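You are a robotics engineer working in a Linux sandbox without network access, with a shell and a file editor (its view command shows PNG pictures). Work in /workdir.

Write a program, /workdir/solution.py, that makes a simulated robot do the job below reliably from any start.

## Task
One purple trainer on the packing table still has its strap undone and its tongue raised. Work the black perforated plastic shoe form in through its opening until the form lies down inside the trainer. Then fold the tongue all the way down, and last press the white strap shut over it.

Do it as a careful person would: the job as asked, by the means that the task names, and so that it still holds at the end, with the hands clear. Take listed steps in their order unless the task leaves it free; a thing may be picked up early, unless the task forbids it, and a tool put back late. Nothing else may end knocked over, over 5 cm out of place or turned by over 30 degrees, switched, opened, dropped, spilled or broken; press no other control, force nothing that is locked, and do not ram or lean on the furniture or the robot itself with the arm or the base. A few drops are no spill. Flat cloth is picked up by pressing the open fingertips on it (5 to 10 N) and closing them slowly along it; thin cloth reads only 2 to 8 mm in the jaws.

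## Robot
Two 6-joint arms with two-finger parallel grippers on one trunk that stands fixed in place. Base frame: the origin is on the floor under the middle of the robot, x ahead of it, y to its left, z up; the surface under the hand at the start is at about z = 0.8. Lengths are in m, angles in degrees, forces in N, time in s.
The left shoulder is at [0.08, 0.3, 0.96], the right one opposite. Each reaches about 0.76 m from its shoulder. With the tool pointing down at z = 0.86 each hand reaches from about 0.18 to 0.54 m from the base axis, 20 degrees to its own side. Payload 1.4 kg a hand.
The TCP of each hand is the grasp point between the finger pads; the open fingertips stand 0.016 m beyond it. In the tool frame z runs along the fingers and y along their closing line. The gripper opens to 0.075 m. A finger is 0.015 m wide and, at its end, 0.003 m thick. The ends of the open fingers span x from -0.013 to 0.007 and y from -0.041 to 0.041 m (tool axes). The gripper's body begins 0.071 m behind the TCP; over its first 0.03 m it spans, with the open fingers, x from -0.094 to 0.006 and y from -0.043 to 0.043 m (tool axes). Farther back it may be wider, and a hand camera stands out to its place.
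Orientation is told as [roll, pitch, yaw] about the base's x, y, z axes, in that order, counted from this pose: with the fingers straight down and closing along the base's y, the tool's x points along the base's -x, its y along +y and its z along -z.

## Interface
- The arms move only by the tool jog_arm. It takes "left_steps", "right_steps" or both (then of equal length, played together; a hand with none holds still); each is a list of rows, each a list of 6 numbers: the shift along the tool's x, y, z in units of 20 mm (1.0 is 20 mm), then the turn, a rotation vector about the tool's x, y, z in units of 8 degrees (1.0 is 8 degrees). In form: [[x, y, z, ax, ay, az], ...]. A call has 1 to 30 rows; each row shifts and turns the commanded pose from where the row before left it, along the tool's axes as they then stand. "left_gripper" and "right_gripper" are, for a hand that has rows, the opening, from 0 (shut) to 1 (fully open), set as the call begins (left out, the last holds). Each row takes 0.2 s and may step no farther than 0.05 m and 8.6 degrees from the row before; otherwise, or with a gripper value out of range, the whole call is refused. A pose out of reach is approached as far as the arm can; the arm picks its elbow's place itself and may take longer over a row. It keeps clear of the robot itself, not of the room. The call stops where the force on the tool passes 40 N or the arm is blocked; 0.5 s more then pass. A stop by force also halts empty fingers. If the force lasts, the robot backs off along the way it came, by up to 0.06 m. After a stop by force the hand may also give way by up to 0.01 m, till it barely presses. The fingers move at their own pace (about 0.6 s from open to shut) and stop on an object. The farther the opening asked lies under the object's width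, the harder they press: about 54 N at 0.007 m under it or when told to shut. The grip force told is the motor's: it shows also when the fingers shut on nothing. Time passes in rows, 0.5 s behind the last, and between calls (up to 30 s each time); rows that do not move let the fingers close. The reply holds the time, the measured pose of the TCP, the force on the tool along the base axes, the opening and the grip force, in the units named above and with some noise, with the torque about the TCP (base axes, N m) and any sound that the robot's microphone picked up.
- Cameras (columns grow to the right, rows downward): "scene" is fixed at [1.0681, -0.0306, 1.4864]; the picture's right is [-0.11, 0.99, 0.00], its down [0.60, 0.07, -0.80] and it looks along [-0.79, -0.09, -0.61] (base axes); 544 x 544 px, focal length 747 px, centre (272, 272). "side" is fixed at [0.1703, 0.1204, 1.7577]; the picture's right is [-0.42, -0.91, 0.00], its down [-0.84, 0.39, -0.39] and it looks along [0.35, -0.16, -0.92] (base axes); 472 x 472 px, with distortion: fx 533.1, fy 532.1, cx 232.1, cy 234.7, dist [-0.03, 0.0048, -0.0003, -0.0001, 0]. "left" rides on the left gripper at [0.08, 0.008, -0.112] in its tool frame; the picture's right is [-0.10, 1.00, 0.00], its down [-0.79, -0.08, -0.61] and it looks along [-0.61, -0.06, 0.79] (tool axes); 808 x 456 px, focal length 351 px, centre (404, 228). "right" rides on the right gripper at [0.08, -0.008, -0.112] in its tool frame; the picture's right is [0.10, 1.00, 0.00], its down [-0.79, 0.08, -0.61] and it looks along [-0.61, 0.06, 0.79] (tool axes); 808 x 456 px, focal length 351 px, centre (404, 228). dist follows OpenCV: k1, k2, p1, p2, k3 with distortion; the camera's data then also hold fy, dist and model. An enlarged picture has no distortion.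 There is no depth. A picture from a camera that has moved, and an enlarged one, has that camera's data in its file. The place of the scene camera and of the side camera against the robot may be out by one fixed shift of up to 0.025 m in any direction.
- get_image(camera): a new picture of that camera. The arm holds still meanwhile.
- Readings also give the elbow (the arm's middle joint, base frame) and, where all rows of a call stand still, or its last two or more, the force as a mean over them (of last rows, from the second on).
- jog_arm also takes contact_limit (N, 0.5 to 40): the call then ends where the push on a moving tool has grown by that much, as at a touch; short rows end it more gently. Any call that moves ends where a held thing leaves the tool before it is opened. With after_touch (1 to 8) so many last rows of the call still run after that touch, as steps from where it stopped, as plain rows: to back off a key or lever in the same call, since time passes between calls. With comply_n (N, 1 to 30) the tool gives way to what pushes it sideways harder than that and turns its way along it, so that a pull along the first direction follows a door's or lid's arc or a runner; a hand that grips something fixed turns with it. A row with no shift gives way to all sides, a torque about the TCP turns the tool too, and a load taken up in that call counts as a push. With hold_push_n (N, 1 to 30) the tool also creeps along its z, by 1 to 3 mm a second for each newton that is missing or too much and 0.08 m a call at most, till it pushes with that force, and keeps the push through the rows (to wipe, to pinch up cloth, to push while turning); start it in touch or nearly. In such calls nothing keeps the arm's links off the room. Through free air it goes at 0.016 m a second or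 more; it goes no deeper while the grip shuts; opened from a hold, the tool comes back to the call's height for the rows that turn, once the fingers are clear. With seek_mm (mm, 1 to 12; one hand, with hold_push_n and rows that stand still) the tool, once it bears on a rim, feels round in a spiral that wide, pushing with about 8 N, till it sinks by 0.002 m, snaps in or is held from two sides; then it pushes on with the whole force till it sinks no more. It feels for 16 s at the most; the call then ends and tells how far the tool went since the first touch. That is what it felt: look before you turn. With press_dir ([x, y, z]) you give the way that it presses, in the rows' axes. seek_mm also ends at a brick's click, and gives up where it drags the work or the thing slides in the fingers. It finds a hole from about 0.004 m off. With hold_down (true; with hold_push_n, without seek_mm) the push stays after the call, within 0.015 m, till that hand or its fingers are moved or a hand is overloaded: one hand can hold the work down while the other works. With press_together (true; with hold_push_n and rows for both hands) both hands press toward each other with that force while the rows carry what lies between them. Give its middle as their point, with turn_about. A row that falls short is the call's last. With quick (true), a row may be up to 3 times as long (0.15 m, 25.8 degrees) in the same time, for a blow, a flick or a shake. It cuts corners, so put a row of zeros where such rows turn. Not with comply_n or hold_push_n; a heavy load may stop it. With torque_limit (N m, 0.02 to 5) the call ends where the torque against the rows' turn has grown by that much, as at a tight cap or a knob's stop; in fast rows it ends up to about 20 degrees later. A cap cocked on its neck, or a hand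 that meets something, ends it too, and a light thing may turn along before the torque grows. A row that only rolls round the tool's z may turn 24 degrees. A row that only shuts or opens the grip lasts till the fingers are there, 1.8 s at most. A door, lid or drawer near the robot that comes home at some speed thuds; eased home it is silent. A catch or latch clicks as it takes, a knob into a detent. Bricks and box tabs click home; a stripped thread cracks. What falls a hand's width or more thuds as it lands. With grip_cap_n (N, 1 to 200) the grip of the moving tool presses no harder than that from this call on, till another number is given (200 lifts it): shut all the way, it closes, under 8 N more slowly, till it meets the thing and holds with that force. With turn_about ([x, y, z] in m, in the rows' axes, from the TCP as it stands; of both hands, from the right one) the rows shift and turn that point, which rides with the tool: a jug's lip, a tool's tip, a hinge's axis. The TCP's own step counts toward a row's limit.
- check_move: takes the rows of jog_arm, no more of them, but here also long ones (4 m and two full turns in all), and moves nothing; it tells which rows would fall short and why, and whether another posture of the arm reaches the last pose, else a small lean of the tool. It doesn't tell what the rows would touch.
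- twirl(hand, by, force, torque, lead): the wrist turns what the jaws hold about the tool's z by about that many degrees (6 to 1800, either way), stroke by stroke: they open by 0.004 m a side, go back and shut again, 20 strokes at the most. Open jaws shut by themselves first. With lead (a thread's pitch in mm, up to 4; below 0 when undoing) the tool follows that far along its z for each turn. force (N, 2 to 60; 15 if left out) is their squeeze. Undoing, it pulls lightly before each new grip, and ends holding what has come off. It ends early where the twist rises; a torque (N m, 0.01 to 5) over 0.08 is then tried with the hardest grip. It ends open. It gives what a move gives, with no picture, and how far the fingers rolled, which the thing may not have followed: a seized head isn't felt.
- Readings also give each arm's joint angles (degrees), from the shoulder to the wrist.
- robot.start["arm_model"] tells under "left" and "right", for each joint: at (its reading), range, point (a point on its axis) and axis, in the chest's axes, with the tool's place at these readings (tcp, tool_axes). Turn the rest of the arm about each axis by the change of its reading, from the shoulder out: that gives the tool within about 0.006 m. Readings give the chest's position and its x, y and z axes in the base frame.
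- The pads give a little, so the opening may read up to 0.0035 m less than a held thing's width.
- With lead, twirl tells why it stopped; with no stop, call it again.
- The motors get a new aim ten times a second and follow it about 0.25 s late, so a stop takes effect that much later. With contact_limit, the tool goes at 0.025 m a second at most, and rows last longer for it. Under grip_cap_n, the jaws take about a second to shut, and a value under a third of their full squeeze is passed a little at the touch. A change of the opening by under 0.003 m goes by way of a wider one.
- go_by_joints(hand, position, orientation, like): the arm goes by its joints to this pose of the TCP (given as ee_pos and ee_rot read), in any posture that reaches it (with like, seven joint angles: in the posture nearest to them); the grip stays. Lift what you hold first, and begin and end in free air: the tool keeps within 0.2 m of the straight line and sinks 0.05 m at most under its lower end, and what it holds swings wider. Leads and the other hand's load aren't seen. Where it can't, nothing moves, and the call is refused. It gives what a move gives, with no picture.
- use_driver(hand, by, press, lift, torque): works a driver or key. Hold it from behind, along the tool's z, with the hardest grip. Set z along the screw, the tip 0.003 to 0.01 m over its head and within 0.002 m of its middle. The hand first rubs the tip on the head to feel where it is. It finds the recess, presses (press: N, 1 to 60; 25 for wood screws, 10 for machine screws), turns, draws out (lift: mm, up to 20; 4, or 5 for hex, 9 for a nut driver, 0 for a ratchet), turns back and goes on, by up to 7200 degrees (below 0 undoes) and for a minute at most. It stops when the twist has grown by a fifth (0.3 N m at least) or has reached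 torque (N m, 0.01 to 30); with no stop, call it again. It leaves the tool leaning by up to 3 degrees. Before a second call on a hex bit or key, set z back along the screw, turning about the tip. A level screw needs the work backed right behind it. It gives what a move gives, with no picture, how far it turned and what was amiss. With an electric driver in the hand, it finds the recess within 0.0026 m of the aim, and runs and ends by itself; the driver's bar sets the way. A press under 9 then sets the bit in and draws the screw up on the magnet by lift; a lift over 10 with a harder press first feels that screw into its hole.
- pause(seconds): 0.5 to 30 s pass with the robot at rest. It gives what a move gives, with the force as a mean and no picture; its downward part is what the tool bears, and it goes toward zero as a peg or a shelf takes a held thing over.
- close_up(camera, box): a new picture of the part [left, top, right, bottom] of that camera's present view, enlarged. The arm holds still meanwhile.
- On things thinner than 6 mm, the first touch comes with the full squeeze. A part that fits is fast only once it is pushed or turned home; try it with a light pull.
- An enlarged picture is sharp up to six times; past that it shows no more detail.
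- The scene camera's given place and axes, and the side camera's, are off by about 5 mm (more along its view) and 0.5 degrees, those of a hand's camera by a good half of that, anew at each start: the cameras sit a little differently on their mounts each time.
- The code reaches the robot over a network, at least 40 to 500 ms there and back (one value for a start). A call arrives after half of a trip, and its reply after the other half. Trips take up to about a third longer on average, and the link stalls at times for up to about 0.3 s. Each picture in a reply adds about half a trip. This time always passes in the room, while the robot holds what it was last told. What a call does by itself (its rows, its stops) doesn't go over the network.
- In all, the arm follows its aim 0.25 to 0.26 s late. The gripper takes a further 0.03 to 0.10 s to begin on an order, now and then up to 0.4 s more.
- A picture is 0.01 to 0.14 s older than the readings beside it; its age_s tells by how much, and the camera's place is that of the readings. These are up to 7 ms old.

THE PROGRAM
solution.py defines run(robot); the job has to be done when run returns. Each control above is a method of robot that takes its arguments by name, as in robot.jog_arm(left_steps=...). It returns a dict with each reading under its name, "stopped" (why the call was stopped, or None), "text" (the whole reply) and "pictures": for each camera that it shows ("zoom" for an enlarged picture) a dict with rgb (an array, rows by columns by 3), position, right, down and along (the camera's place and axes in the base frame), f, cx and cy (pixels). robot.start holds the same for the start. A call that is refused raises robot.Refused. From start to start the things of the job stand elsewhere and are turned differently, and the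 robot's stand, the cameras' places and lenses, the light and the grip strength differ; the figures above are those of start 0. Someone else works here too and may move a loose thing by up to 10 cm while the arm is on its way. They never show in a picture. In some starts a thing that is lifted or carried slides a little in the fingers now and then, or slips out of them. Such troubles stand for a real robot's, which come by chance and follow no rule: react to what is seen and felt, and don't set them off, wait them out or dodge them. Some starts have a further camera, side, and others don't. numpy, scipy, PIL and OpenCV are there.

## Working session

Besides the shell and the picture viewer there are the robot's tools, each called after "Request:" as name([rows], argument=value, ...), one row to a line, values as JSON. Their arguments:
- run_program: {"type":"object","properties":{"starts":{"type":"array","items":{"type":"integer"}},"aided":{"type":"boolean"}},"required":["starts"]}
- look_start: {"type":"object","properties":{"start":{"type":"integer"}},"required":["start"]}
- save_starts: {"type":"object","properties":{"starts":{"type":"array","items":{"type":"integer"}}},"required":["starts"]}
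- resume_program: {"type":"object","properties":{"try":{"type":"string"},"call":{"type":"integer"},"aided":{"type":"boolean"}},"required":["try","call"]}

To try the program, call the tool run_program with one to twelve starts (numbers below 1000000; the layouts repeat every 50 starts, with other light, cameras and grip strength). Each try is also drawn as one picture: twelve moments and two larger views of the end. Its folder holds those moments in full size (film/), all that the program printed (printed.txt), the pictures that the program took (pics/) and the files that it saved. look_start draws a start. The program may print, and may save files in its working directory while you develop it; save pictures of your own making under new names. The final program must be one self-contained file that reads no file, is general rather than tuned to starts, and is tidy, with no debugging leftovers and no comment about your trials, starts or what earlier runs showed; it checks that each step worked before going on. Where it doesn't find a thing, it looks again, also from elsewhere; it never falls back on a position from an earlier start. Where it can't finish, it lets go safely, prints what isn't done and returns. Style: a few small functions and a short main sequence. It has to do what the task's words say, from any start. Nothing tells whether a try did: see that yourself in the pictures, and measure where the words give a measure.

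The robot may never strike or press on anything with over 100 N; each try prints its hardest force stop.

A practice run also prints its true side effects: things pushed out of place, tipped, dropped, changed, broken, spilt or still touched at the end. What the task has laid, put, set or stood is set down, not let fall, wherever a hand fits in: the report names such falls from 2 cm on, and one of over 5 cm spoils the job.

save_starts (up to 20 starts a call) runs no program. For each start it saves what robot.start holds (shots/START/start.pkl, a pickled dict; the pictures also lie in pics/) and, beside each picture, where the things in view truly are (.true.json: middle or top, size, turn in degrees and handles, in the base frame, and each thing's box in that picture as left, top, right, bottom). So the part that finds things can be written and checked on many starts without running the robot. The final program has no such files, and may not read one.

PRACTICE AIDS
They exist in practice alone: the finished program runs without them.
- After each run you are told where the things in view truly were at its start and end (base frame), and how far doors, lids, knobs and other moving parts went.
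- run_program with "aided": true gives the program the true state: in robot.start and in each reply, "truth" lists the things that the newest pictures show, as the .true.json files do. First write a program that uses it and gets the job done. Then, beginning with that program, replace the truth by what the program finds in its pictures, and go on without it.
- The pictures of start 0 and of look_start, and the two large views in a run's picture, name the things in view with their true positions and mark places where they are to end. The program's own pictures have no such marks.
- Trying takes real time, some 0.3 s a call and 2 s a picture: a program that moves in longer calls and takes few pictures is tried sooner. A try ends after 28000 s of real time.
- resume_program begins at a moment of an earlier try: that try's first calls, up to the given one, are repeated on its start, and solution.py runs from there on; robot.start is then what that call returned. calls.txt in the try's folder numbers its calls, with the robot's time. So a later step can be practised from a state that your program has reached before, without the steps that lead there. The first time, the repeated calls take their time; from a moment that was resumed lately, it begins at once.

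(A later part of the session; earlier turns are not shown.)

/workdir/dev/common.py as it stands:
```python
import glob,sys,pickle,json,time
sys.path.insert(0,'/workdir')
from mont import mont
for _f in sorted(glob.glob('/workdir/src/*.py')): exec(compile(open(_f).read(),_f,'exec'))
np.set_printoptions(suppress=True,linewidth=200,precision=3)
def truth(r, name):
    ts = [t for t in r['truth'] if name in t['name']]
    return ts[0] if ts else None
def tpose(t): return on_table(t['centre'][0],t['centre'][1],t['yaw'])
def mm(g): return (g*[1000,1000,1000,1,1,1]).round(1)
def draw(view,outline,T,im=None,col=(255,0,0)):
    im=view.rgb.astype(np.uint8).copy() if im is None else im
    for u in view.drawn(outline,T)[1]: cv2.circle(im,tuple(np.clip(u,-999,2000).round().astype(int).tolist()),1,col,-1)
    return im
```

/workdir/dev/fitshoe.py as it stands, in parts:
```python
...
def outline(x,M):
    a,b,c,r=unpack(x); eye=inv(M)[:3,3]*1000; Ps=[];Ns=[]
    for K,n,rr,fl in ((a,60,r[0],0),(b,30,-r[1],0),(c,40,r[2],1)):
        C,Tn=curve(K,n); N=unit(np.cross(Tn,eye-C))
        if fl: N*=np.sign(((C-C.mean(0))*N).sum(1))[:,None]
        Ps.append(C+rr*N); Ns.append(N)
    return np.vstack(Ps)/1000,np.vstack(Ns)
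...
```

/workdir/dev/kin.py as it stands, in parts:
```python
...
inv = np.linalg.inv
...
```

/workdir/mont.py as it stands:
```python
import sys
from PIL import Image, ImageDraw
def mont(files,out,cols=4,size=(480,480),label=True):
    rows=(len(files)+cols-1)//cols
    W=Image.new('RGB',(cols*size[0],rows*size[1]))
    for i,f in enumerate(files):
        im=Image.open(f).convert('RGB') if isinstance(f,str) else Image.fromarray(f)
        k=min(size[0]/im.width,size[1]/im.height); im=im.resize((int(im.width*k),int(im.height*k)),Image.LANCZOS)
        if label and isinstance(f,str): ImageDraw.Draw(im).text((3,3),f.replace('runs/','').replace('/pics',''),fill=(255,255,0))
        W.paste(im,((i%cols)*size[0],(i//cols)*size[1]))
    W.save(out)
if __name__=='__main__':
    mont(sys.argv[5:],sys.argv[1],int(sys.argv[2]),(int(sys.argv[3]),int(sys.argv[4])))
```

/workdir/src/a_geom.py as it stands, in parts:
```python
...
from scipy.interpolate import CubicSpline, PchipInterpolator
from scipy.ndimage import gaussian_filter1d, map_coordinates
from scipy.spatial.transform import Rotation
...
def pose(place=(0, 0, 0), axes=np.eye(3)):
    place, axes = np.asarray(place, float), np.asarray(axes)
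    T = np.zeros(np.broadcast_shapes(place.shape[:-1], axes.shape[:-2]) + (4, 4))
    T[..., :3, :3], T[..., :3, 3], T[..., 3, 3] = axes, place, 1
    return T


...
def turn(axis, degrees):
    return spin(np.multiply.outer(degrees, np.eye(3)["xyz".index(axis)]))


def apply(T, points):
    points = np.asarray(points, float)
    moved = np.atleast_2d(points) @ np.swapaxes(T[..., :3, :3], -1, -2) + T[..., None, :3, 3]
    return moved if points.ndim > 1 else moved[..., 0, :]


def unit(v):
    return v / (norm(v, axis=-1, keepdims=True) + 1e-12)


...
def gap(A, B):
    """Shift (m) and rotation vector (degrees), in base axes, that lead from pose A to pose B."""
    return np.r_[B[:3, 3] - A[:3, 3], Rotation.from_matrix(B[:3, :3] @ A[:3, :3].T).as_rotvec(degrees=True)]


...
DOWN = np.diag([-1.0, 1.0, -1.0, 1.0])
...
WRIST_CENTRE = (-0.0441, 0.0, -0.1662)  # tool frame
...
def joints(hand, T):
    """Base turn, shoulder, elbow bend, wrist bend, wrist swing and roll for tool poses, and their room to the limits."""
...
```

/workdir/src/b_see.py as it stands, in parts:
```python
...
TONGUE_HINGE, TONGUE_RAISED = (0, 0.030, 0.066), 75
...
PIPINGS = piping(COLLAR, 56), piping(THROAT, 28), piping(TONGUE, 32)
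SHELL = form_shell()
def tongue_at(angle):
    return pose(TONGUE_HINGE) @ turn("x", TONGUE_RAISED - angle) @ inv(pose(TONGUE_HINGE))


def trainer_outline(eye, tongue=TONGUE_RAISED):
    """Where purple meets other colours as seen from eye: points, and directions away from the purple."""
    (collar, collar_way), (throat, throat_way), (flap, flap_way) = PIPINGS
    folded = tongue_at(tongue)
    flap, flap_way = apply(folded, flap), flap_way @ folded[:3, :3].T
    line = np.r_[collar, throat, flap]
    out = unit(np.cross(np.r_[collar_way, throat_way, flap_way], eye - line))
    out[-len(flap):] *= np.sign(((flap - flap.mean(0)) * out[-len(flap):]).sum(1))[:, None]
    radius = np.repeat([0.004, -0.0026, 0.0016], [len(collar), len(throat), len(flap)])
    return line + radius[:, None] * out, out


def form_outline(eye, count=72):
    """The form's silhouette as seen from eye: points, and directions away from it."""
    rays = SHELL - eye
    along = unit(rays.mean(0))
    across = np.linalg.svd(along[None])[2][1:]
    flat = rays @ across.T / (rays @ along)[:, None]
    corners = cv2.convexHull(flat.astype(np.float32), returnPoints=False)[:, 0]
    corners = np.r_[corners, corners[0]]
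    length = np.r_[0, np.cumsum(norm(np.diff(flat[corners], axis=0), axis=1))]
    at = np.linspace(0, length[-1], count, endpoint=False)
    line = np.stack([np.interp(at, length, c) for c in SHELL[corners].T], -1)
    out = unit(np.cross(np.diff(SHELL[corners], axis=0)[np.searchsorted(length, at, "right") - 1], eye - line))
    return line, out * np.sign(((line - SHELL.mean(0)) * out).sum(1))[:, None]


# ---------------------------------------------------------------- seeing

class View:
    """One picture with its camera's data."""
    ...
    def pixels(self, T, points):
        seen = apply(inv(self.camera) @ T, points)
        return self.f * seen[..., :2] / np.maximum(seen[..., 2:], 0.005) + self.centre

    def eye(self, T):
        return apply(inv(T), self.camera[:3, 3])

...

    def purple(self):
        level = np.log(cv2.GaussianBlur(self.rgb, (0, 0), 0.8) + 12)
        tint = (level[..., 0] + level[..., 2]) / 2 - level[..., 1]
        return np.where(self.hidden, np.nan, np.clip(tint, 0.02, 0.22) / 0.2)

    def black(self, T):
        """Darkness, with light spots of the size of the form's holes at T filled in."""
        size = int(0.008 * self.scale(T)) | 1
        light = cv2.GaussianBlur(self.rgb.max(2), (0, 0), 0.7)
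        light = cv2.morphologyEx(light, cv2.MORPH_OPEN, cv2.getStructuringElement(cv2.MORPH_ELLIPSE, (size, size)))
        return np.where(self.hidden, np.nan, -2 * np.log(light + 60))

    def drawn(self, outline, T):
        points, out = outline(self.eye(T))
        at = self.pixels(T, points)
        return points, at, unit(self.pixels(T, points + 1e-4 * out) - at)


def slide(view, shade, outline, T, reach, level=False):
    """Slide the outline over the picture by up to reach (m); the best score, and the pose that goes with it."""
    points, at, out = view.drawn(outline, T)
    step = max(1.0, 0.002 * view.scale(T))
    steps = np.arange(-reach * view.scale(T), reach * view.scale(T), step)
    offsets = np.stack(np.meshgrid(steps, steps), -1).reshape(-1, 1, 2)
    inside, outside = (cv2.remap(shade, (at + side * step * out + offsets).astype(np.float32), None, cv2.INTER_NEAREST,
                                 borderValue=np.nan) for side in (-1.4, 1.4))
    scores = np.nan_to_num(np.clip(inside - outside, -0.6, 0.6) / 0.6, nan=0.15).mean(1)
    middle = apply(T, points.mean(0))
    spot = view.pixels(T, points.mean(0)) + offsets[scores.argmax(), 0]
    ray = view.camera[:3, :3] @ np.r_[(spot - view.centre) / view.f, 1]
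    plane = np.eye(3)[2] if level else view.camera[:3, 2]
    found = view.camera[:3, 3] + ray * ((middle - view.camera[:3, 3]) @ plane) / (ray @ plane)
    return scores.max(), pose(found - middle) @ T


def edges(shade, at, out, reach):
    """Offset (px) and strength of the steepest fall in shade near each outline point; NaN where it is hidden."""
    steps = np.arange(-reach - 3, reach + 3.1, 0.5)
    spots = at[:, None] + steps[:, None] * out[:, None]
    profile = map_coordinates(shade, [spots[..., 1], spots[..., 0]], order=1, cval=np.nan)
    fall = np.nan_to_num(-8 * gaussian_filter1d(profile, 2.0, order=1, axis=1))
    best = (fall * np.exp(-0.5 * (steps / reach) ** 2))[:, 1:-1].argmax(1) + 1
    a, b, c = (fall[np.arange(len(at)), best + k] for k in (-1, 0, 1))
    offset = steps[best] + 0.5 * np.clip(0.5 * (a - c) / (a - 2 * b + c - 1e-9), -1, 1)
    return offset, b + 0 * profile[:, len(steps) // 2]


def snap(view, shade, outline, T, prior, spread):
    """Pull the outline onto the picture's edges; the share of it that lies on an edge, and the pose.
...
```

```bash
cd /workdir; python3 - <<'E'
s=open('src/b_see.py').read()
a=s.index('def trainer_outline'); b=s.index('def form_outline')
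s=s[:a]+'''def flatten(points, eye, centre):
    """The points as a camera at eye that looks at centre would see them."""
    along = unit(centre - eye)
    return ((points - eye) @ np.linalg.svd(along[None])[2][1:].T / ((points - eye) @ along)[:, None]).astype(np.float32)


def trainer_outline(eye, tongue=TONGUE_RAISED):
    """The edges of the trainer's piping as seen from eye: points, outward directions, and how tint and light fall there."""
    (collar, collar_way), (throat, throat_way), (flap, flap_way) = PIPINGS
    folded = tongue_at(tongue)
    flap, flap_way = apply(folded, flap), flap_way @ folded[:3, :3].T
    line = np.r_[collar, collar, throat, flap]
    part = np.repeat(np.arange(4), [len(collar), len(collar), len(throat), len(flap)])
    out = unit(np.cross(np.r_[collar_way, collar_way, throat_way, flap_way], eye - line))
    out[part == 3] *= np.sign(((flap - flap.mean(0)) * out[part == 3]).sum(1))[:, None]
    padding = np.interp(line[:, 1], [-0.106, -0.1, -0.056, -0.034], [6, 4.7, 4.6, 2.5]) - 2.2 * out[:, 2]
    points = line + np.choose(part, [3.9, -padding, -2.2, 1.5])[:, None] / 1000 * out
    flat = flatten(points, eye, flap.mean(0))
    cover = cv2.convexHull(np.r_[flat[part == 3], flatten(np.array([TONGUE_HINGE]), eye, flap.mean(0))])
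    behind = norm(points - eye, axis=1) > norm(flap - eye, axis=1).min()
    clear = (part == 3) | ~behind | [cv2.pointPolygonTest(cover, spot.tolist(), False) < 0 for spot in flat]
    clear |= apply(inv(folded), eye)[1] < 0.025
    return points[clear], out[clear], np.array([(0.8, 0.6), (0.2, -0.8), (0.2, -0.8), (0.8, 0.6)])[part[clear]]


'''+s[b:]
s=s.replace('''    rays = SHELL - eye
    along = unit(rays.mean(0))
    across = np.linalg.svd(along[None])[2][1:]
    flat = rays @ across.T / (rays @ along)[:, None]
    corners = cv2.convexHull(flat.astype(np.float32), returnPoints=False)[:, 0]''','''    flat = flatten(SHELL, eye, SHELL.mean(0))
    corners = cv2.convexHull(flat, returnPoints=False)[:, 0]''')
s=s.replace("* out).sum(1))[:, None]\n\n\n# ---","* out).sum(1))[:, None], np.ones((count, 1))\n\n\n# ---")
a=s.index('    def purple'); b=s.index('    def black')
s=s[:a]+'''    def purple(self):
        """Purple tint and lightness."""
        smooth = cv2.GaussianBlur(self.rgb, (0, 0), 0.8)
        tint = np.clip(np.log(smooth + 12) @ np.float32([0.5, -1, 0.5]), 0.02, 0.22) / 0.2
        return np.where(self.hidden, np.nan, [tint, 2 * np.log(smooth[..., 1] + 60)])

'''+s[b:]
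s=s.replace("np.nan, -2 * np.log(light + 60))","np.nan, [-2 * np.log(light + 60)])")
s=s.replace('''        points, out = outline(self.eye(T))''','''        points, out, falls = outline(self.eye(T))''').replace("1e-4 * out) - at)\n","1e-4 * out) - at), falls.T\n")
s=s.replace("points, at, out = view.drawn","points, at, out, falls = view.drawn")
a=s.index('    inside, outside'); b=s.index('    middle =')
s=s[:a]+'''    inside, outside = (sample(shade, at + side * step * out + offsets) for side in (-1.2, 1.2))
    scores = np.nan_to_num(np.minimum(np.maximum(falls[:, None] * (inside - outside), 0).sum(0) / 0.6, 1), nan=0.2).mean(1)
'''+s[b:]
s=s.replace('def slide(','''def sample(shade, spots):
    return np.array([cv2.remap(layer, spots.astype(np.float32), None, cv2.INTER_LINEAR, borderValue=np.nan) for layer in shade])


def slide(''')
s=s.replace("def edges(shade, at, out, reach)","def edges(shade, at, out, falls, reach)").replace("edges(shade, at, out, reach)","edges(shade, at, out, falls, reach)")
s=s.replace('''    spots = at[:, None] + steps[:, None] * out[:, None]
    profile = map_coordinates(shade, [spots[..., 1], spots[..., 0]], order=1, cval=np.nan)
    fall = np.nan_to_num(-8 * gaussian_filter1d(profile, 2.0, order=1, axis=1))''','''    profile = sample(shade, at[:, None] + steps[:, None] * out[:, None])
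    fall = np.nan_to_num(np.maximum(-8 * falls[..., None] * gaussian_filter1d(profile, 2.0, order=1), 0).sum(0))''')
s=s.replace("profile[:, len(steps) // 2]","profile[0, :, len(steps) // 2]")
open('src/b_see.py','w').write(s)
E
sed -i 's/, map_coordinates//' src/a_geom.py
cat > dev/t1.py <<'E'
exec(open('/workdir/dev/common.py').read())
ims=[]
for f in sorted(glob.glob('runs/004_*/z.pkl'))[:-1]:
    s,out=pickle.load(open(f,'rb'))
    for n,c,o in out:
        if c!='right': continue
        v=View(o['pictures'][c]); T0=tpose(truth(s,'right trainer' if n=='shoe' else 'form'))
        sh,ol=(v.purple(),trainer_outline) if n=='shoe' else (v.black(T0),form_outline)
        a,T=slide(v,sh,ol,T0,.04); b,T=snap(v,sh,ol,T,T0,np.array([.02,.02,.02,5,5,5]))
        u=int(np.clip(v.drawn(ol,T)[1][:,0].mean()-170,0,468))
        ims.append((b,draw(v,ol,T)[:260,u:u+340]))
        H=pose(o[c+'_ee_pos'],Rotation.from_euler('xyz',o[c+'_ee_rot'],degrees=True).as_matrix())@DOWN
        Ht=T0@inv(T)@H
        q=joints(c,H)[0]; dq=joints(c,Ht)[0]-q; w=turn('z',-q[0])[:3,:3]@(apply(Ht,WRIST_CENTRE)-apply(H,WRIST_CENTRE))*1000
        print(f[14:16],'%.2f %.2f'%(a,b),mm(gap(H,Ht)),q.round(),w.round(1),np.r_[dq[1:4].sum(),dq[4:]].round(1))
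ims.sort(key=lambda a:a[0])
mont([i for b,i in ims[:5]],'pics/a.png',5,(380,290))
E
time python3 dev/t1.py
```

```text
1/ 0.79 0.81 [-3.8  6.2  0.3 -0.5 -2.4 -0. ] [ 44.   8.  81.  40.  -7. -57.] [-1.4 11.5 -2. ] [-1.4 -2.7  0.4]
1/ 0.75 0.83 [ 8.5 -0.8  1.6  1.2  0.1  2.8] [23. 33. 38. 87. 10. 22.] [ 7.2 -8.8  1.1] [0.3 2.6 3.3]
1/ 0.75 0.88 [-2.5  5.7  1.1  0.2 -2.8 -0.5] [29. 15. 60. 78.  8. 61.] [-6.3 10.1 -2. ] [-2.6 -2.1 -1.3]
11 0.72 0.85 [-0.1 -1.8 -4.6 -0.6 -0.1 -1.3] [  1.  24.  49.  92.  11. -68.] [-2.1  0.3 -4. ] [-0.4 -0.9 -1.2]
11 0.83 0.84 [-0.5  2.6 -2.8 -0.3  0.6 -1.8] [ 2.  8. 76. 64. 22. 32.] [ 0.1  4.9 -2. ] [-0.2 -1.6 -2.3]
11 0.72 0.83 [-3.4  1.  -3.5  0.6  0.1 -1.8] [11. 32. 36. 80.  5. 60.] [-2.4  2.2 -3.2] [-0.2 -0.6 -2.2]
14 0.88 0.91 [ 2.4 -2.8 -6.7 -0.4  1.1 -0.4] [ 35.   8.  81.  40.  -7. -56.] [ 2.8 -3.7 -4.4] [ 1.2  0.4 -0.1]
14 0.83 0.79 [ 2.5 -1.2 -5.   0.   1.4 -1.1] [29. 30. 33. 92.  2. 12.] [ 5.3 -3.7 -4.3] [ 1.2  0.4 -0.8]
14 0.75 0.91 [ 0.3  0.1 -3.6 -0.5  1.3 -1.3] [23. 37. 28. 94. 19. 64.] [ 3.9  0.8 -2.6] [ 0.9 -0.5 -1.4]
16 0.84 0.88 [-3.  -6.9 -8.7 -0.9  3.9  0.1] [ 18.   8.  71.  88. -26. -64.] [ 6.6 -6.8 -7.6] [3.4 0.6 1.3]
16 0.83 0.90 [ -4.6  -4.5 -11.4  -0.8   4.3   0. ] [12. 11. 68. 73. -5.  3.] [ 7.2 -3.9 -9. ] [4.3 0.4 0.5]
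16 0.66 0.84 [-3.6 -1.9 -8.5  0.2  4.8  0.3] [-3. 31. 40. 94. 25. 59.] [10.7 -2.  -7.2] [5.1 0.1 0.7]
17 0.90 0.90 [ 2.1 -1.2  1.8  1.1 -0.7 -1.9] [ 28.  46.  17.  94. -27. -60.] [-0.5 -2.2  1.3] [-0.3 -0.1 -1.9]
17 0.87 0.82 [ 1.4  1.6  2.2  0.9  0.2 -2. ] [10. 34. 34. 84. 13. -5.] [ 0.2 -0.   1.5] [-0.5 -0.1 -2.3]
17 0.74 0.88 [-2.5 -1.2  2.4  1.5  0.5 -2.3] [15. 37. 28. 94. 13. 64.] [-2.3 -3.3  2.5] [-0.4  0.8 -2.4]
3/ 0.78 0.89 [-2.8  1.8 -0.7  1.5 -1.  -0.3] [ 12.  28.  40.  93. -16. -59.] [-6.1 -1.2 -1.3] [-1.1  1.2 -0.5]
3/ 0.79 0.83 [-3.9 -2.8 -0.9  2.  -1.   1. ] [-3. 13. 67. 73. -5.  3.] [-6.7 -9.7 -1.1] [-1.   3.1  1.3]
3/ 0.83 0.86 [-2.4 -3.7 -1.4  1.7 -1.3  0.6] [-15.  25.  49.  85.  13.  30.] [ -3.5 -10.3  -2.4] [-0.5  2.6  1.3]
4/ 0.92 0.88 [-0.5 -0.5 -1.8  0.5  1.9  1.1] [  8.  33.  42.  69.   7. -77.] [ 5.  -3.9 -0. ] [2.  1.6 0.9]
4/ 0.91 0.88 [-1.4 -5.1 -8.8  0.3  2.5  0.9] [ 26.  46.  17.  85. -24.   2.] [ 1.  -8.3 -5.7] [1.7 2.2 1.1]
4/ 0.64 0.68 [-4.5 -4.6 -5.6  0.2  2.1  1.1] [ 2. 43. 33. 60. 33. 65.] [ 1.2 -6.9 -2.5] [2.9 1.5 1.4]
5/ 0.81 0.80 [-5.4  2.4  0.8  0.1 -1.4 -0.1] [ 11.  28.  40.  80.  -7. -63.] [-8.5  4.1 -0.9] [-1.3 -0.5 -0.5]
5/ 0.77 0.73 [-4.5 -2.4  2.6  0.1 -0.2  0.1] [ 12.  45.  20.  84. -25.   2.] [-5.5 -1.8  2.6] [-0.3  0.2  0.2]
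5/ 0.81 0.80 [-2.3 -6.8  0.9  0.8 -0.8  1.3] [ 5. 43. 23. 86. 16. 29.] [-4.6 -9.6 -0.1] [-0.3  1.8  2. ]
real	0m1.907s
user	0m2.058s
sys	0m0.132s
```

View /workdir/pics/a.png

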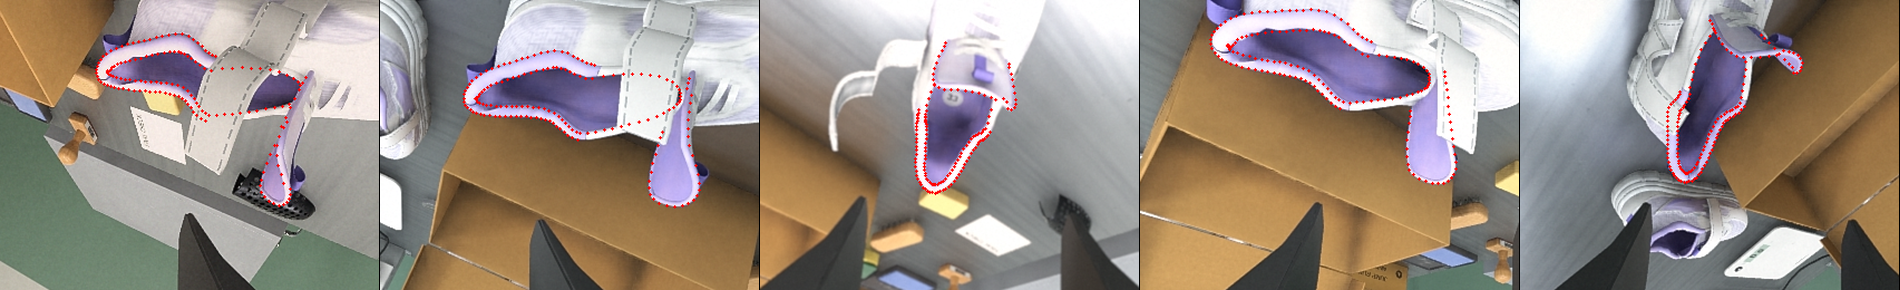

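```bash
cd /workdir; cat > dev/t3.py <<'E'
exec(open('/workdir/dev/common.py').read())
out=pickle.load(open('runs/003_start10/z.pkl','rb'))
def rp(o,c='right'): return pose(o[c+'_ee_pos'],Rotation.from_euler('xyz',o[c+'_ee_rot'],degrees=True).as_matrix())@DOWN
def ortho(v,T,axes,val,r0,r1,sc=4):
    a=np.arange(r0[0],r0[1],1/sc); b=np.arange(r1[1],r1[0],-1/sc); A,B=np.meshgrid(a,b)
    P=np.full(A.shape+(3,),float(val)); P[...,axes[0]]=A; P[...,axes[1]]=B
    uv=v.pixels(T,P.reshape(-1,3)/1000).reshape(A.shape+(2,)).astype(np.float32); im=(255*(cv2.remap(v.rgb,uv,None,1)/255)**.6).astype(np.uint8); o=im.copy()
    for w in range(-200,200,20):
        u=int((w-r0[0])*sc); cv2.line(o,(u,0),(u,2000),(255,0,0),1); cv2.putText(im,str(w),(u+2,12),0,.4,(255,0,0),1)
        u=int((r1[1]-w)*sc); cv2.line(o,(0,u),(2000,u),(255,0,0),1); cv2.putText(im,str(w),(2,u-2),0,.4,(255,0,0),1)
    return cv2.addWeighted(im,.75,o,.25,0)
Z=[o for o in out if isinstance(o,tuple)]
r,z=Z[5]; v=View(z['pictures']['zoom']); print(unit(v.eye(rp(r))))
a=ortho(v,rp(r),(0,2),0,(-120,120),(-200,30),2.8)
d=pickle.load(open('shots/0/start.pkl','rb'))
b=ortho(View(d['pictures']['right']),rp(d),(1,2),6,(-90,90),(-90,30),4)
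mont([a,b],'pics/a.png',2,(720,640))
E
python3 dev/t3.py
```

```text
[-0.117 -0.909 -0.401]
```

View /workdir/pics/a.png

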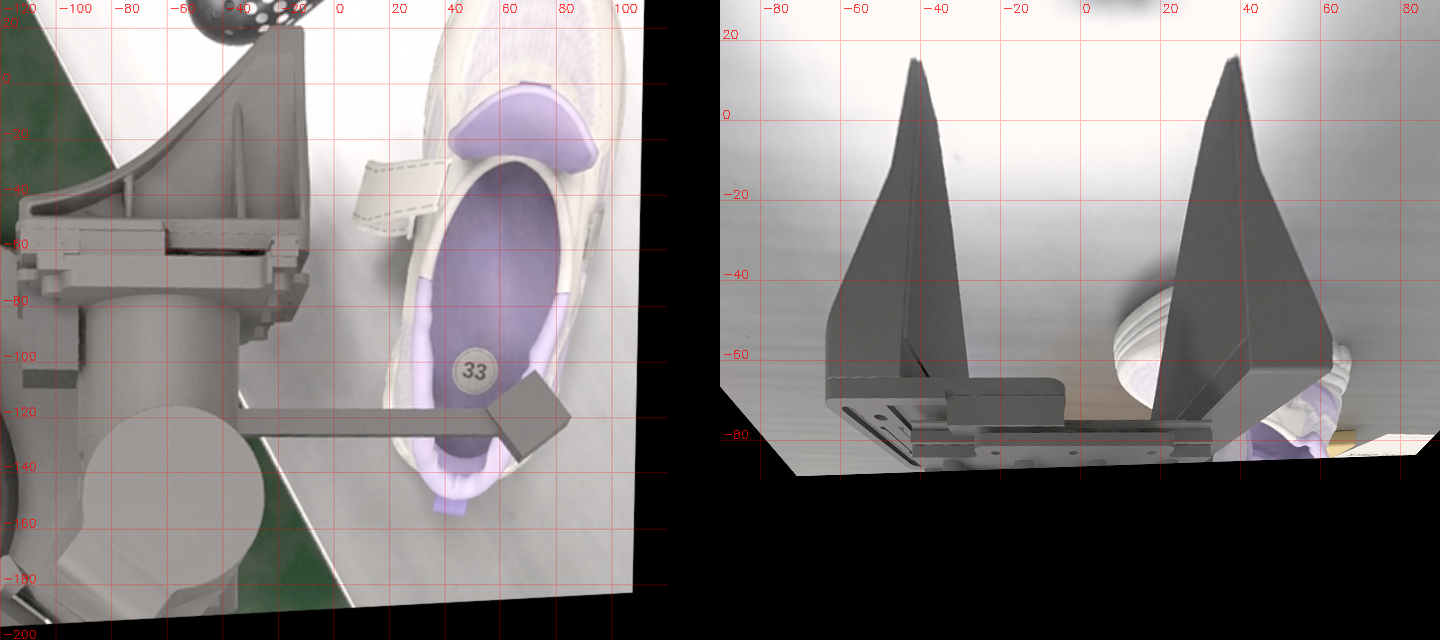

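```bash
cd /workdir && ls && ls src dev runs && cat src/a_geom.py
```

```text
dev
mont.py
pics
runs
shots
solution.py
src
start0
summ.py
dev:
common.py
e1.py
e2.py
fitform.py
fitshoe.py
kin.py
ortho.py
shoe.pkl
t1.py
t2.py
t3.py
vis.py

runs:
002_start0
002_start13
002_start19
002_start2
003_start10
004_start1
004_start11
004_start14
004_start16
004_start17
004_start3
004_start4
004_start5
004_start7

src:
a_geom.py
b_see.py
"""Put the shoe form into the open trainer, fold its tongue down and press its strap shut."""
import cv2
import numpy as np
from numpy.linalg import inv, norm
from scipy.interpolate import CubicSpline, PchipInterpolator
from scipy.ndimage import gaussian_filter1d
from scipy.spatial.transform import Rotation

TABLE = 0.8
SIDE = {"left": 1.0, "right": -1.0}


class Unfinished(Exception):
    """A step that cannot be completed."""


# ---------------------------------------------------------------- poses (4 x 4 matrices)

def pose(place=(0, 0, 0), axes=np.eye(3)):
    place, axes = np.asarray(place, float), np.asarray(axes)
    T = np.zeros(np.broadcast_shapes(place.shape[:-1], axes.shape[:-2]) + (4, 4))
    T[..., :3, :3], T[..., :3, 3], T[..., 3, 3] = axes, place, 1
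    return T


def shift(x=0.0, y=0.0, z=0.0):
    return pose(np.stack(np.broadcast_arrays(x, y, z), -1))


def spin(vector):
    vector = np.asarray(vector, float)
    axes = Rotation.from_rotvec(vector.reshape(-1, 3), degrees=True).as_matrix()
    return pose(axes=axes.reshape(vector.shape[:-1] + (3, 3)))


def turn(axis, degrees):
    return spin(np.multiply.outer(degrees, np.eye(3)["xyz".index(axis)]))


def apply(T, points):
    points = np.asarray(points, float)
    moved = np.atleast_2d(points) @ np.swapaxes(T[..., :3, :3], -1, -2) + T[..., None, :3, 3]
    return moved if points.ndim > 1 else moved[..., 0, :]


def unit(v):
    return v / (norm(v, axis=-1, keepdims=True) + 1e-12)


def wrap(degrees):
    return (degrees + 180) % 360 - 180


def yaw_of(T):
    return np.degrees(np.arctan2(-T[..., 0, 1], T[..., 1, 1]))


def on_table(x, y, yaw):
    return shift(x, y, TABLE) @ turn("z", yaw)


def gap(A, B):
    """Shift (m) and rotation vector (degrees), in base axes, that lead from pose A to pose B."""
    return np.r_[B[:3, 3] - A[:3, 3], Rotation.from_matrix(B[:3, :3] @ A[:3, :3].T).as_rotvec(degrees=True)]


def nudge(T, by):
    return pose(T[:3, 3] + by[:3], (spin(by[3:]) @ T)[:3, :3])


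def between(A, B, step=0.045, degrees=8.0):
    way = gap(A, B)
    count = int(max(norm(way[:3]) / step, norm(way[3:]) / degrees)) + 1
    return [nudge(A, way * k / count) for k in range(1, count + 1)]


# ---------------------------------------------------------------- the arm's kinematics

DOWN = np.diag([-1.0, 1.0, -1.0, 1.0])
UPPER_ARM, FOREARM, WRIST = 0.264, 0.2523, 0.074
WRIST_CENTRE = (-0.0441, 0.0, -0.1662)  # tool frame
JOINT_LOW = np.array([-120, -88, 0, -74.2, -88, -118])
JOINT_HIGH = np.array([120, 118, 161, 101.7, 88, 118])


def shoulder(hand):
    return np.array([0.06, 0.3 * SIDE[hand], 0.96])


def joints(hand, T):
    """Base turn, shoulder, elbow bend, wrist bend, wrist swing and roll for tool poses, and their room to the limits."""
    w = apply(T, WRIST_CENTRE) - shoulder(hand)
    yaw = np.arctan2(w[..., 1], w[..., 0])
    c, s = np.cos(yaw)[..., None], np.sin(yaw)[..., None]
    outward, sideways = c * T[..., 0, :3] + s * T[..., 1, :3], c * T[..., 1, :3] - s * T[..., 0, :3]
    lean = np.arctan2(outward[..., 2], -T[..., 2, 2])
    r = np.hypot(w[..., 0], w[..., 1]) - 0.02 - WRIST * np.sin(lean)
    h = w[..., 2] + WRIST * np.cos(lean)
    bend = np.arccos(np.clip((r * r + h * h - UPPER_ARM ** 2 - FOREARM ** 2) / (2 * UPPER_ARM * FOREARM), -1, 1))
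    raised = np.arctan2(r, h) - np.arctan2(FOREARM * np.sin(bend), UPPER_ARM + FOREARM * np.cos(bend))
    q = np.degrees(np.stack([yaw, raised, bend, np.pi - lean - raised - bend, np.arcsin(np.clip(sideways[..., 2], -1, 1)),
                             np.arctan2(-sideways[..., 0], sideways[..., 1])], -1))
    room = np.minimum(q - JOINT_LOW, JOINT_HIGH - q)
    room[..., 2] = np.minimum(1000 * (UPPER_ARM + FOREARM - np.hypot(r, h)), JOINT_HIGH[2] - q[..., 2])
    return q, room.min(-1)


def tool_poses(hand, q):
    yaw, raised, bend, wrist, swing, roll = np.moveaxis(q, -1, 0)
    return (pose(shoulder(hand)) @ turn("z", yaw) @ shift(x=0.02) @ turn("y", raised) @ shift(z=UPPER_ARM)
            @ turn("y", bend) @ shift(z=FOREARM) @ turn("y", wrist - 180) @ shift(z=-WRIST)
            @ turn("x", swing) @ turn("z", roll) @ DOWN @ inv(pose(WRIST_CENTRE)))
```

```bash
cd /workdir && cat src/b_see.py && cat dev/common.py && cat mont.py
```

```text
# ---------------------------------------------------------------- shapes (mm; x right, y to the toe, z up from the sole)

COLLAR = [(-27.2, -27.6, 84.9), (-26, -40.3, 80.2), (-24.5, -54, 75), (-21.2, -68.6, 79), (-18.4, -82.1, 85.2),
          (-14.1, -95.6, 91.6), (-7.2, -103.4, 96.7), (0, -105.8, 98.4)]
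THROAT = [(27.7, -21.9, 84), (26.5, -8.3, 77.7), (23.1, 5.2, 71.9), (16.5, 18.2, 67.9), (8.1, 25.3, 66.5), (0, 27.5, 67)]
TONGUE = [(22.4, 25.1, 72.1), (25.6, 25.4, 89.9), (27.5, 27, 110.8), (23.6, 32.1, 124.9), (12.5, 42.1, 133), (0, 45.5, 135.3)]
TONGUE_HINGE, TONGUE_RAISED = (0, 0.030, 0.066), 75
FORM_SECTIONS = [(-53.5, 16.1, 36.2), (-35, 21.9, 33.5), (-18, 26.5, 31), (0, 27.5, 27), (18, 27.2, 23),  # y, half width, height
                 (33.3, 24, 19.3), (43.4, 19, 15.3), (50.5, 10.5, 10.4), (53.5, 3, 2)]


def piping(half, count):
    """Points and tangents along a mirrored curve."""
    knots = np.r_[half, np.multiply(half, [-1, 1, 1])[-2::-1]] / 1000
    curve, at = CubicSpline(np.arange(len(knots)), knots), np.linspace(0, len(knots) - 1, count)
    return curve(at), curve(at, 1)


def form_shell():
    y, width, height = PchipInterpolator(np.arange(9), FORM_SECTIONS)(np.linspace(0, 8, 25)).T[..., None]
    arc = np.linspace(0, np.pi, 21)
    across = np.sign(np.cos(arc)) * abs(np.cos(arc)) ** np.interp(y, [-53, 0], [1, 0.5])
    return np.stack(np.broadcast_arrays(width * across, y, height * np.sin(arc) ** 1.55), -1).reshape(-1, 3) / 1000


PIPINGS = piping(COLLAR, 56), piping(THROAT, 28), piping(TONGUE, 32)
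SHELL = form_shell()


def tongue_at(angle):
    return pose(TONGUE_HINGE) @ turn("x", TONGUE_RAISED - angle) @ inv(pose(TONGUE_HINGE))


def flatten(points, eye, centre):
    """The points as a camera at eye that looks at centre would see them."""
    along = unit(centre - eye)
    return ((points - eye) @ np.linalg.svd(along[None])[2][1:].T / ((points - eye) @ along)[:, None]).astype(np.float32)


def trainer_outline(eye, tongue=TONGUE_RAISED):
    """The edges of the trainer's piping as seen from eye: points, outward directions, and how tint and light fall there."""
    (collar, collar_way), (throat, throat_way), (flap, flap_way) = PIPINGS
    folded = tongue_at(tongue)
    flap, flap_way = apply(folded, flap), flap_way @ folded[:3, :3].T
    line = np.r_[collar, collar, throat, flap]
    part = np.repeat(np.arange(4), [len(collar), len(collar), len(throat), len(flap)])
    out = unit(np.cross(np.r_[collar_way, collar_way, throat_way, flap_way], eye - line))
    out[part == 3] *= np.sign(((flap - flap.mean(0)) * out[part == 3]).sum(1))[:, None]
    padding = np.interp(line[:, 1], [-0.106, -0.1, -0.056, -0.034], [6, 4.7, 4.6, 2.5]) - 2.2 * out[:, 2]
    points = line + np.choose(part, [3.9, -padding, -2.2, 1.5])[:, None] / 1000 * out
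    flat = flatten(points, eye, flap.mean(0))
    cover = cv2.convexHull(np.r_[flat[part == 3], flatten(np.array([TONGUE_HINGE]), eye, flap.mean(0))])
    behind = norm(points - eye, axis=1) > norm(flap - eye, axis=1).min()
    clear = (part == 3) | ~behind | [cv2.pointPolygonTest(cover, spot.tolist(), False) < 0 for spot in flat]
    clear |= apply(inv(folded), eye)[1] < 0.025
    return points[clear], out[clear], np.array([(0.8, 0.6), (0.2, -0.8), (0.2, -0.8), (0.8, 0.6)])[part[clear]]


def form_outline(eye, count=72):
    """The form's silhouette as seen from eye: points, and directions away from it."""
    flat = flatten(SHELL, eye, SHELL.mean(0))
    corners = cv2.convexHull(flat, returnPoints=False)[:, 0]
    corners = np.r_[corners, corners[0]]
    length = np.r_[0, np.cumsum(norm(np.diff(flat[corners], axis=0), axis=1))]
    at = np.linspace(0, length[-1], count, endpoint=False)
    line = np.stack([np.interp(at, length, c) for c in SHELL[corners].T], -1)
    out = unit(np.cross(np.diff(SHELL[corners], axis=0)[np.searchsorted(length, at, "right") - 1], eye - line))
    return line, out * np.sign(((line - SHELL.mean(0)) * out).sum(1))[:, None], np.ones((count, 1))


# ---------------------------------------------------------------- seeing

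class View:
    """One picture with its camera's data."""

    def __init__(self, picture):
        self.rgb = picture["rgb"].astype(np.float32)
        self.camera = pose(picture["position"], np.c_[picture["right"], picture["down"], picture["along"]])
        self.f, self.centre = picture["f"], np.array([picture["cx"], picture["cy"]]) - 0.5
        self.hidden = np.zeros(self.rgb.shape[:2], np.uint8)

    def pixels(self, T, points):
        seen = apply(inv(self.camera) @ T, points)
        return self.f * seen[..., :2] / np.maximum(seen[..., 2:], 0.005) + self.centre

    def eye(self, T):
        return apply(inv(T), self.camera[:3, 3])

    def scale(self, T):
        """Pixels to the metre at T."""
        return self.f / apply(inv(self.camera), T[:3, 3])[2]

    def hide(self, T, points, margin=7):
        hull = cv2.convexHull(self.pixels(T, points).round().astype(np.int32))
        cv2.fillPoly(self.hidden, [hull], 1)
        cv2.polylines(self.hidden, [hull], True, 1, 2 * margin)

    def purple(self):
        """Purple tint and lightness."""
        smooth = cv2.GaussianBlur(self.rgb, (0, 0), 0.8)
        tint = np.clip(np.log(smooth + 12) @ np.float32([0.5, -1, 0.5]), 0.02, 0.22) / 0.2
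        return np.where(self.hidden, np.nan, [tint, 2 * np.log(smooth[..., 1] + 60)])

    def black(self, T):
        """Darkness, with light spots of the size of the form's holes at T filled in."""
        size = int(0.008 * self.scale(T)) | 1
        light = cv2.GaussianBlur(self.rgb.max(2), (0, 0), 0.7)
        light = cv2.morphologyEx(light, cv2.MORPH_OPEN, cv2.getStructuringElement(cv2.MORPH_ELLIPSE, (size, size)))
        return np.where(self.hidden, np.nan, [-2 * np.log(light + 60)])

    def drawn(self, outline, T):
        points, out, falls = outline(self.eye(T))
        at = self.pixels(T, points)
        return points, at, unit(self.pixels(T, points + 1e-4 * out) - at), falls.T


def sample(shade, spots):
    return np.array([cv2.remap(layer, spots.astype(np.float32), None, cv2.INTER_LINEAR, borderValue=np.nan) for layer in shade])


def slide(view, shade, outline, T, reach, level=False):
    """Slide the outline over the picture by up to reach (m); the best score, and the pose that goes with it."""
    points, at, out, falls = view.drawn(outline, T)
    step = max(1.0, 0.002 * view.scale(T))
    steps = np.arange(-reach * view.scale(T), reach * view.scale(T), step)
    offsets = np.stack(np.meshgrid(steps, steps), -1).reshape(-1, 1, 2)
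    inside, outside = (sample(shade, at + side * step * out + offsets) for side in (-1.2, 1.2))
    scores = np.nan_to_num(np.minimum(np.maximum(falls[:, None] * (inside - outside), 0).sum(0) / 0.6, 1), nan=0.2).mean(1)
    middle = apply(T, points.mean(0))
    spot = view.pixels(T, points.mean(0)) + offsets[scores.argmax(), 0]
    ray = view.camera[:3, :3] @ np.r_[(spot - view.centre) / view.f, 1]
    plane = np.eye(3)[2] if level else view.camera[:3, 2]
    found = view.camera[:3, 3] + ray * ((middle - view.camera[:3, 3]) @ plane) / (ray @ plane)
    return scores.max(), pose(found - middle) @ T


def edges(shade, at, out, falls, reach):
    """Offset (px) and strength of the steepest fall in shade near each outline point; NaN where it is hidden."""
    steps = np.arange(-reach - 3, reach + 3.1, 0.5)
    profile = sample(shade, at[:, None] + steps[:, None] * out[:, None])
    fall = np.nan_to_num(np.maximum(-8 * falls[..., None] * gaussian_filter1d(profile, 2.0, order=1), 0).sum(0))
    best = (fall * np.exp(-0.5 * (steps / reach) ** 2))[:, 1:-1].argmax(1) + 1
    a, b, c = (fall[np.arange(len(at)), best + k] for k in (-1, 0, 1))
    offset = steps[best] + 0.5 * np.clip(0.5 * (a - c) / (a - 2 * b + c - 1e-9), -1, 1)
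    return offset, b + 0 * profile[0, :, len(steps) // 2]


def snap(view, shade, outline, T, prior, spread):
    """Pull the outline onto the picture's edges; the share of it that lies on an edge, and the pose.

    spread tells how far the pose may differ from prior: x, y, z in m, then turns about them in degrees.
    """
    probes = np.diag([1e-4] * 3 + [1e-2] * 3)
    for width in (0.005, 0.004, 0.003, 0.003, 0.002, 0.002, 0.0015, 0.0015):
        reach = max(2.0, width * view.scale(T))
        points, at, out, falls = view.drawn(outline, T)
        offset, strength = edges(shade, at, out, falls, reach)
        trust = np.clip((np.nan_to_num(strength) - 0.1) / 0.4, 0, 1)
        slopes = np.stack([((view.pixels(nudge(T, p), points) - at) * out).sum(1) / p.sum() for p in probes], 1) * spread
        change = np.zeros(6)
        for _ in range(4):
            weight = trust / (1 + ((offset - slopes @ change) / (0.3 * reach)) ** 2) / 4
            change = np.linalg.solve(slopes.T * weight @ slopes + np.eye(6), slopes.T * weight @ offset + gap(T, prior) / spread)
        T = nudge(T, change * spread)
    hits = (abs(offset - slopes @ change) < 0.6 * reach) & (trust > 0.1)
    return hits.sum() / max(np.isfinite(strength).sum(), 0.4 * len(at)), T


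import glob,sys,pickle,json,time
sys.path.insert(0,'/workdir')
from mont import mont
for _f in sorted(glob.glob('/workdir/src/*.py')): exec(compile(open(_f).read(),_f,'exec'))
np.set_printoptions(suppress=True,linewidth=200,precision=3)
def truth(r, name):
    ts = [t for t in r['truth'] if name in t['name']]
    return ts[0] if ts else None
def tpose(t): return on_table(t['centre'][0],t['centre'][1],t['yaw'])
def mm(g): return (g*[1000,1000,1000,1,1,1]).round(1)
def draw(view,outline,T,im=None,col=(255,0,0)):
    im=view.rgb.astype(np.uint8).copy() if im is None else im
    for u in view.drawn(outline,T)[1]: cv2.circle(im,tuple(np.clip(u,-999,2000).round().astype(int).tolist()),1,col,-1)
    return im
import sys
from PIL import Image, ImageDraw
def mont(files,out,cols=4,size=(480,480),label=True):
    rows=(len(files)+cols-1)//cols
    W=Image.new('RGB',(cols*size[0],rows*size[1]))
    for i,f in enumerate(files):
        im=Image.open(f).convert('RGB') if isinstance(f,str) else Image.fromarray(f)
        k=min(size[0]/im.width,size[1]/im.height); im=im.resize((int(im.width*k),int(im.height*k)),Image.LANCZOS)
        if label and isinstance(f,str): ImageDraw.Draw(im).text((3,3),f.replace('runs/','').replace('/pics',''),fill=(255,255,0))
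        W.paste(im,((i%cols)*size[0],(i//cols)*size[1]))
    W.save(out)
if __name__=='__main__':
    mont(sys.argv[5:],sys.argv[1],int(sys.argv[2]),(int(sys.argv[3]),int(sys.argv[4])))
```

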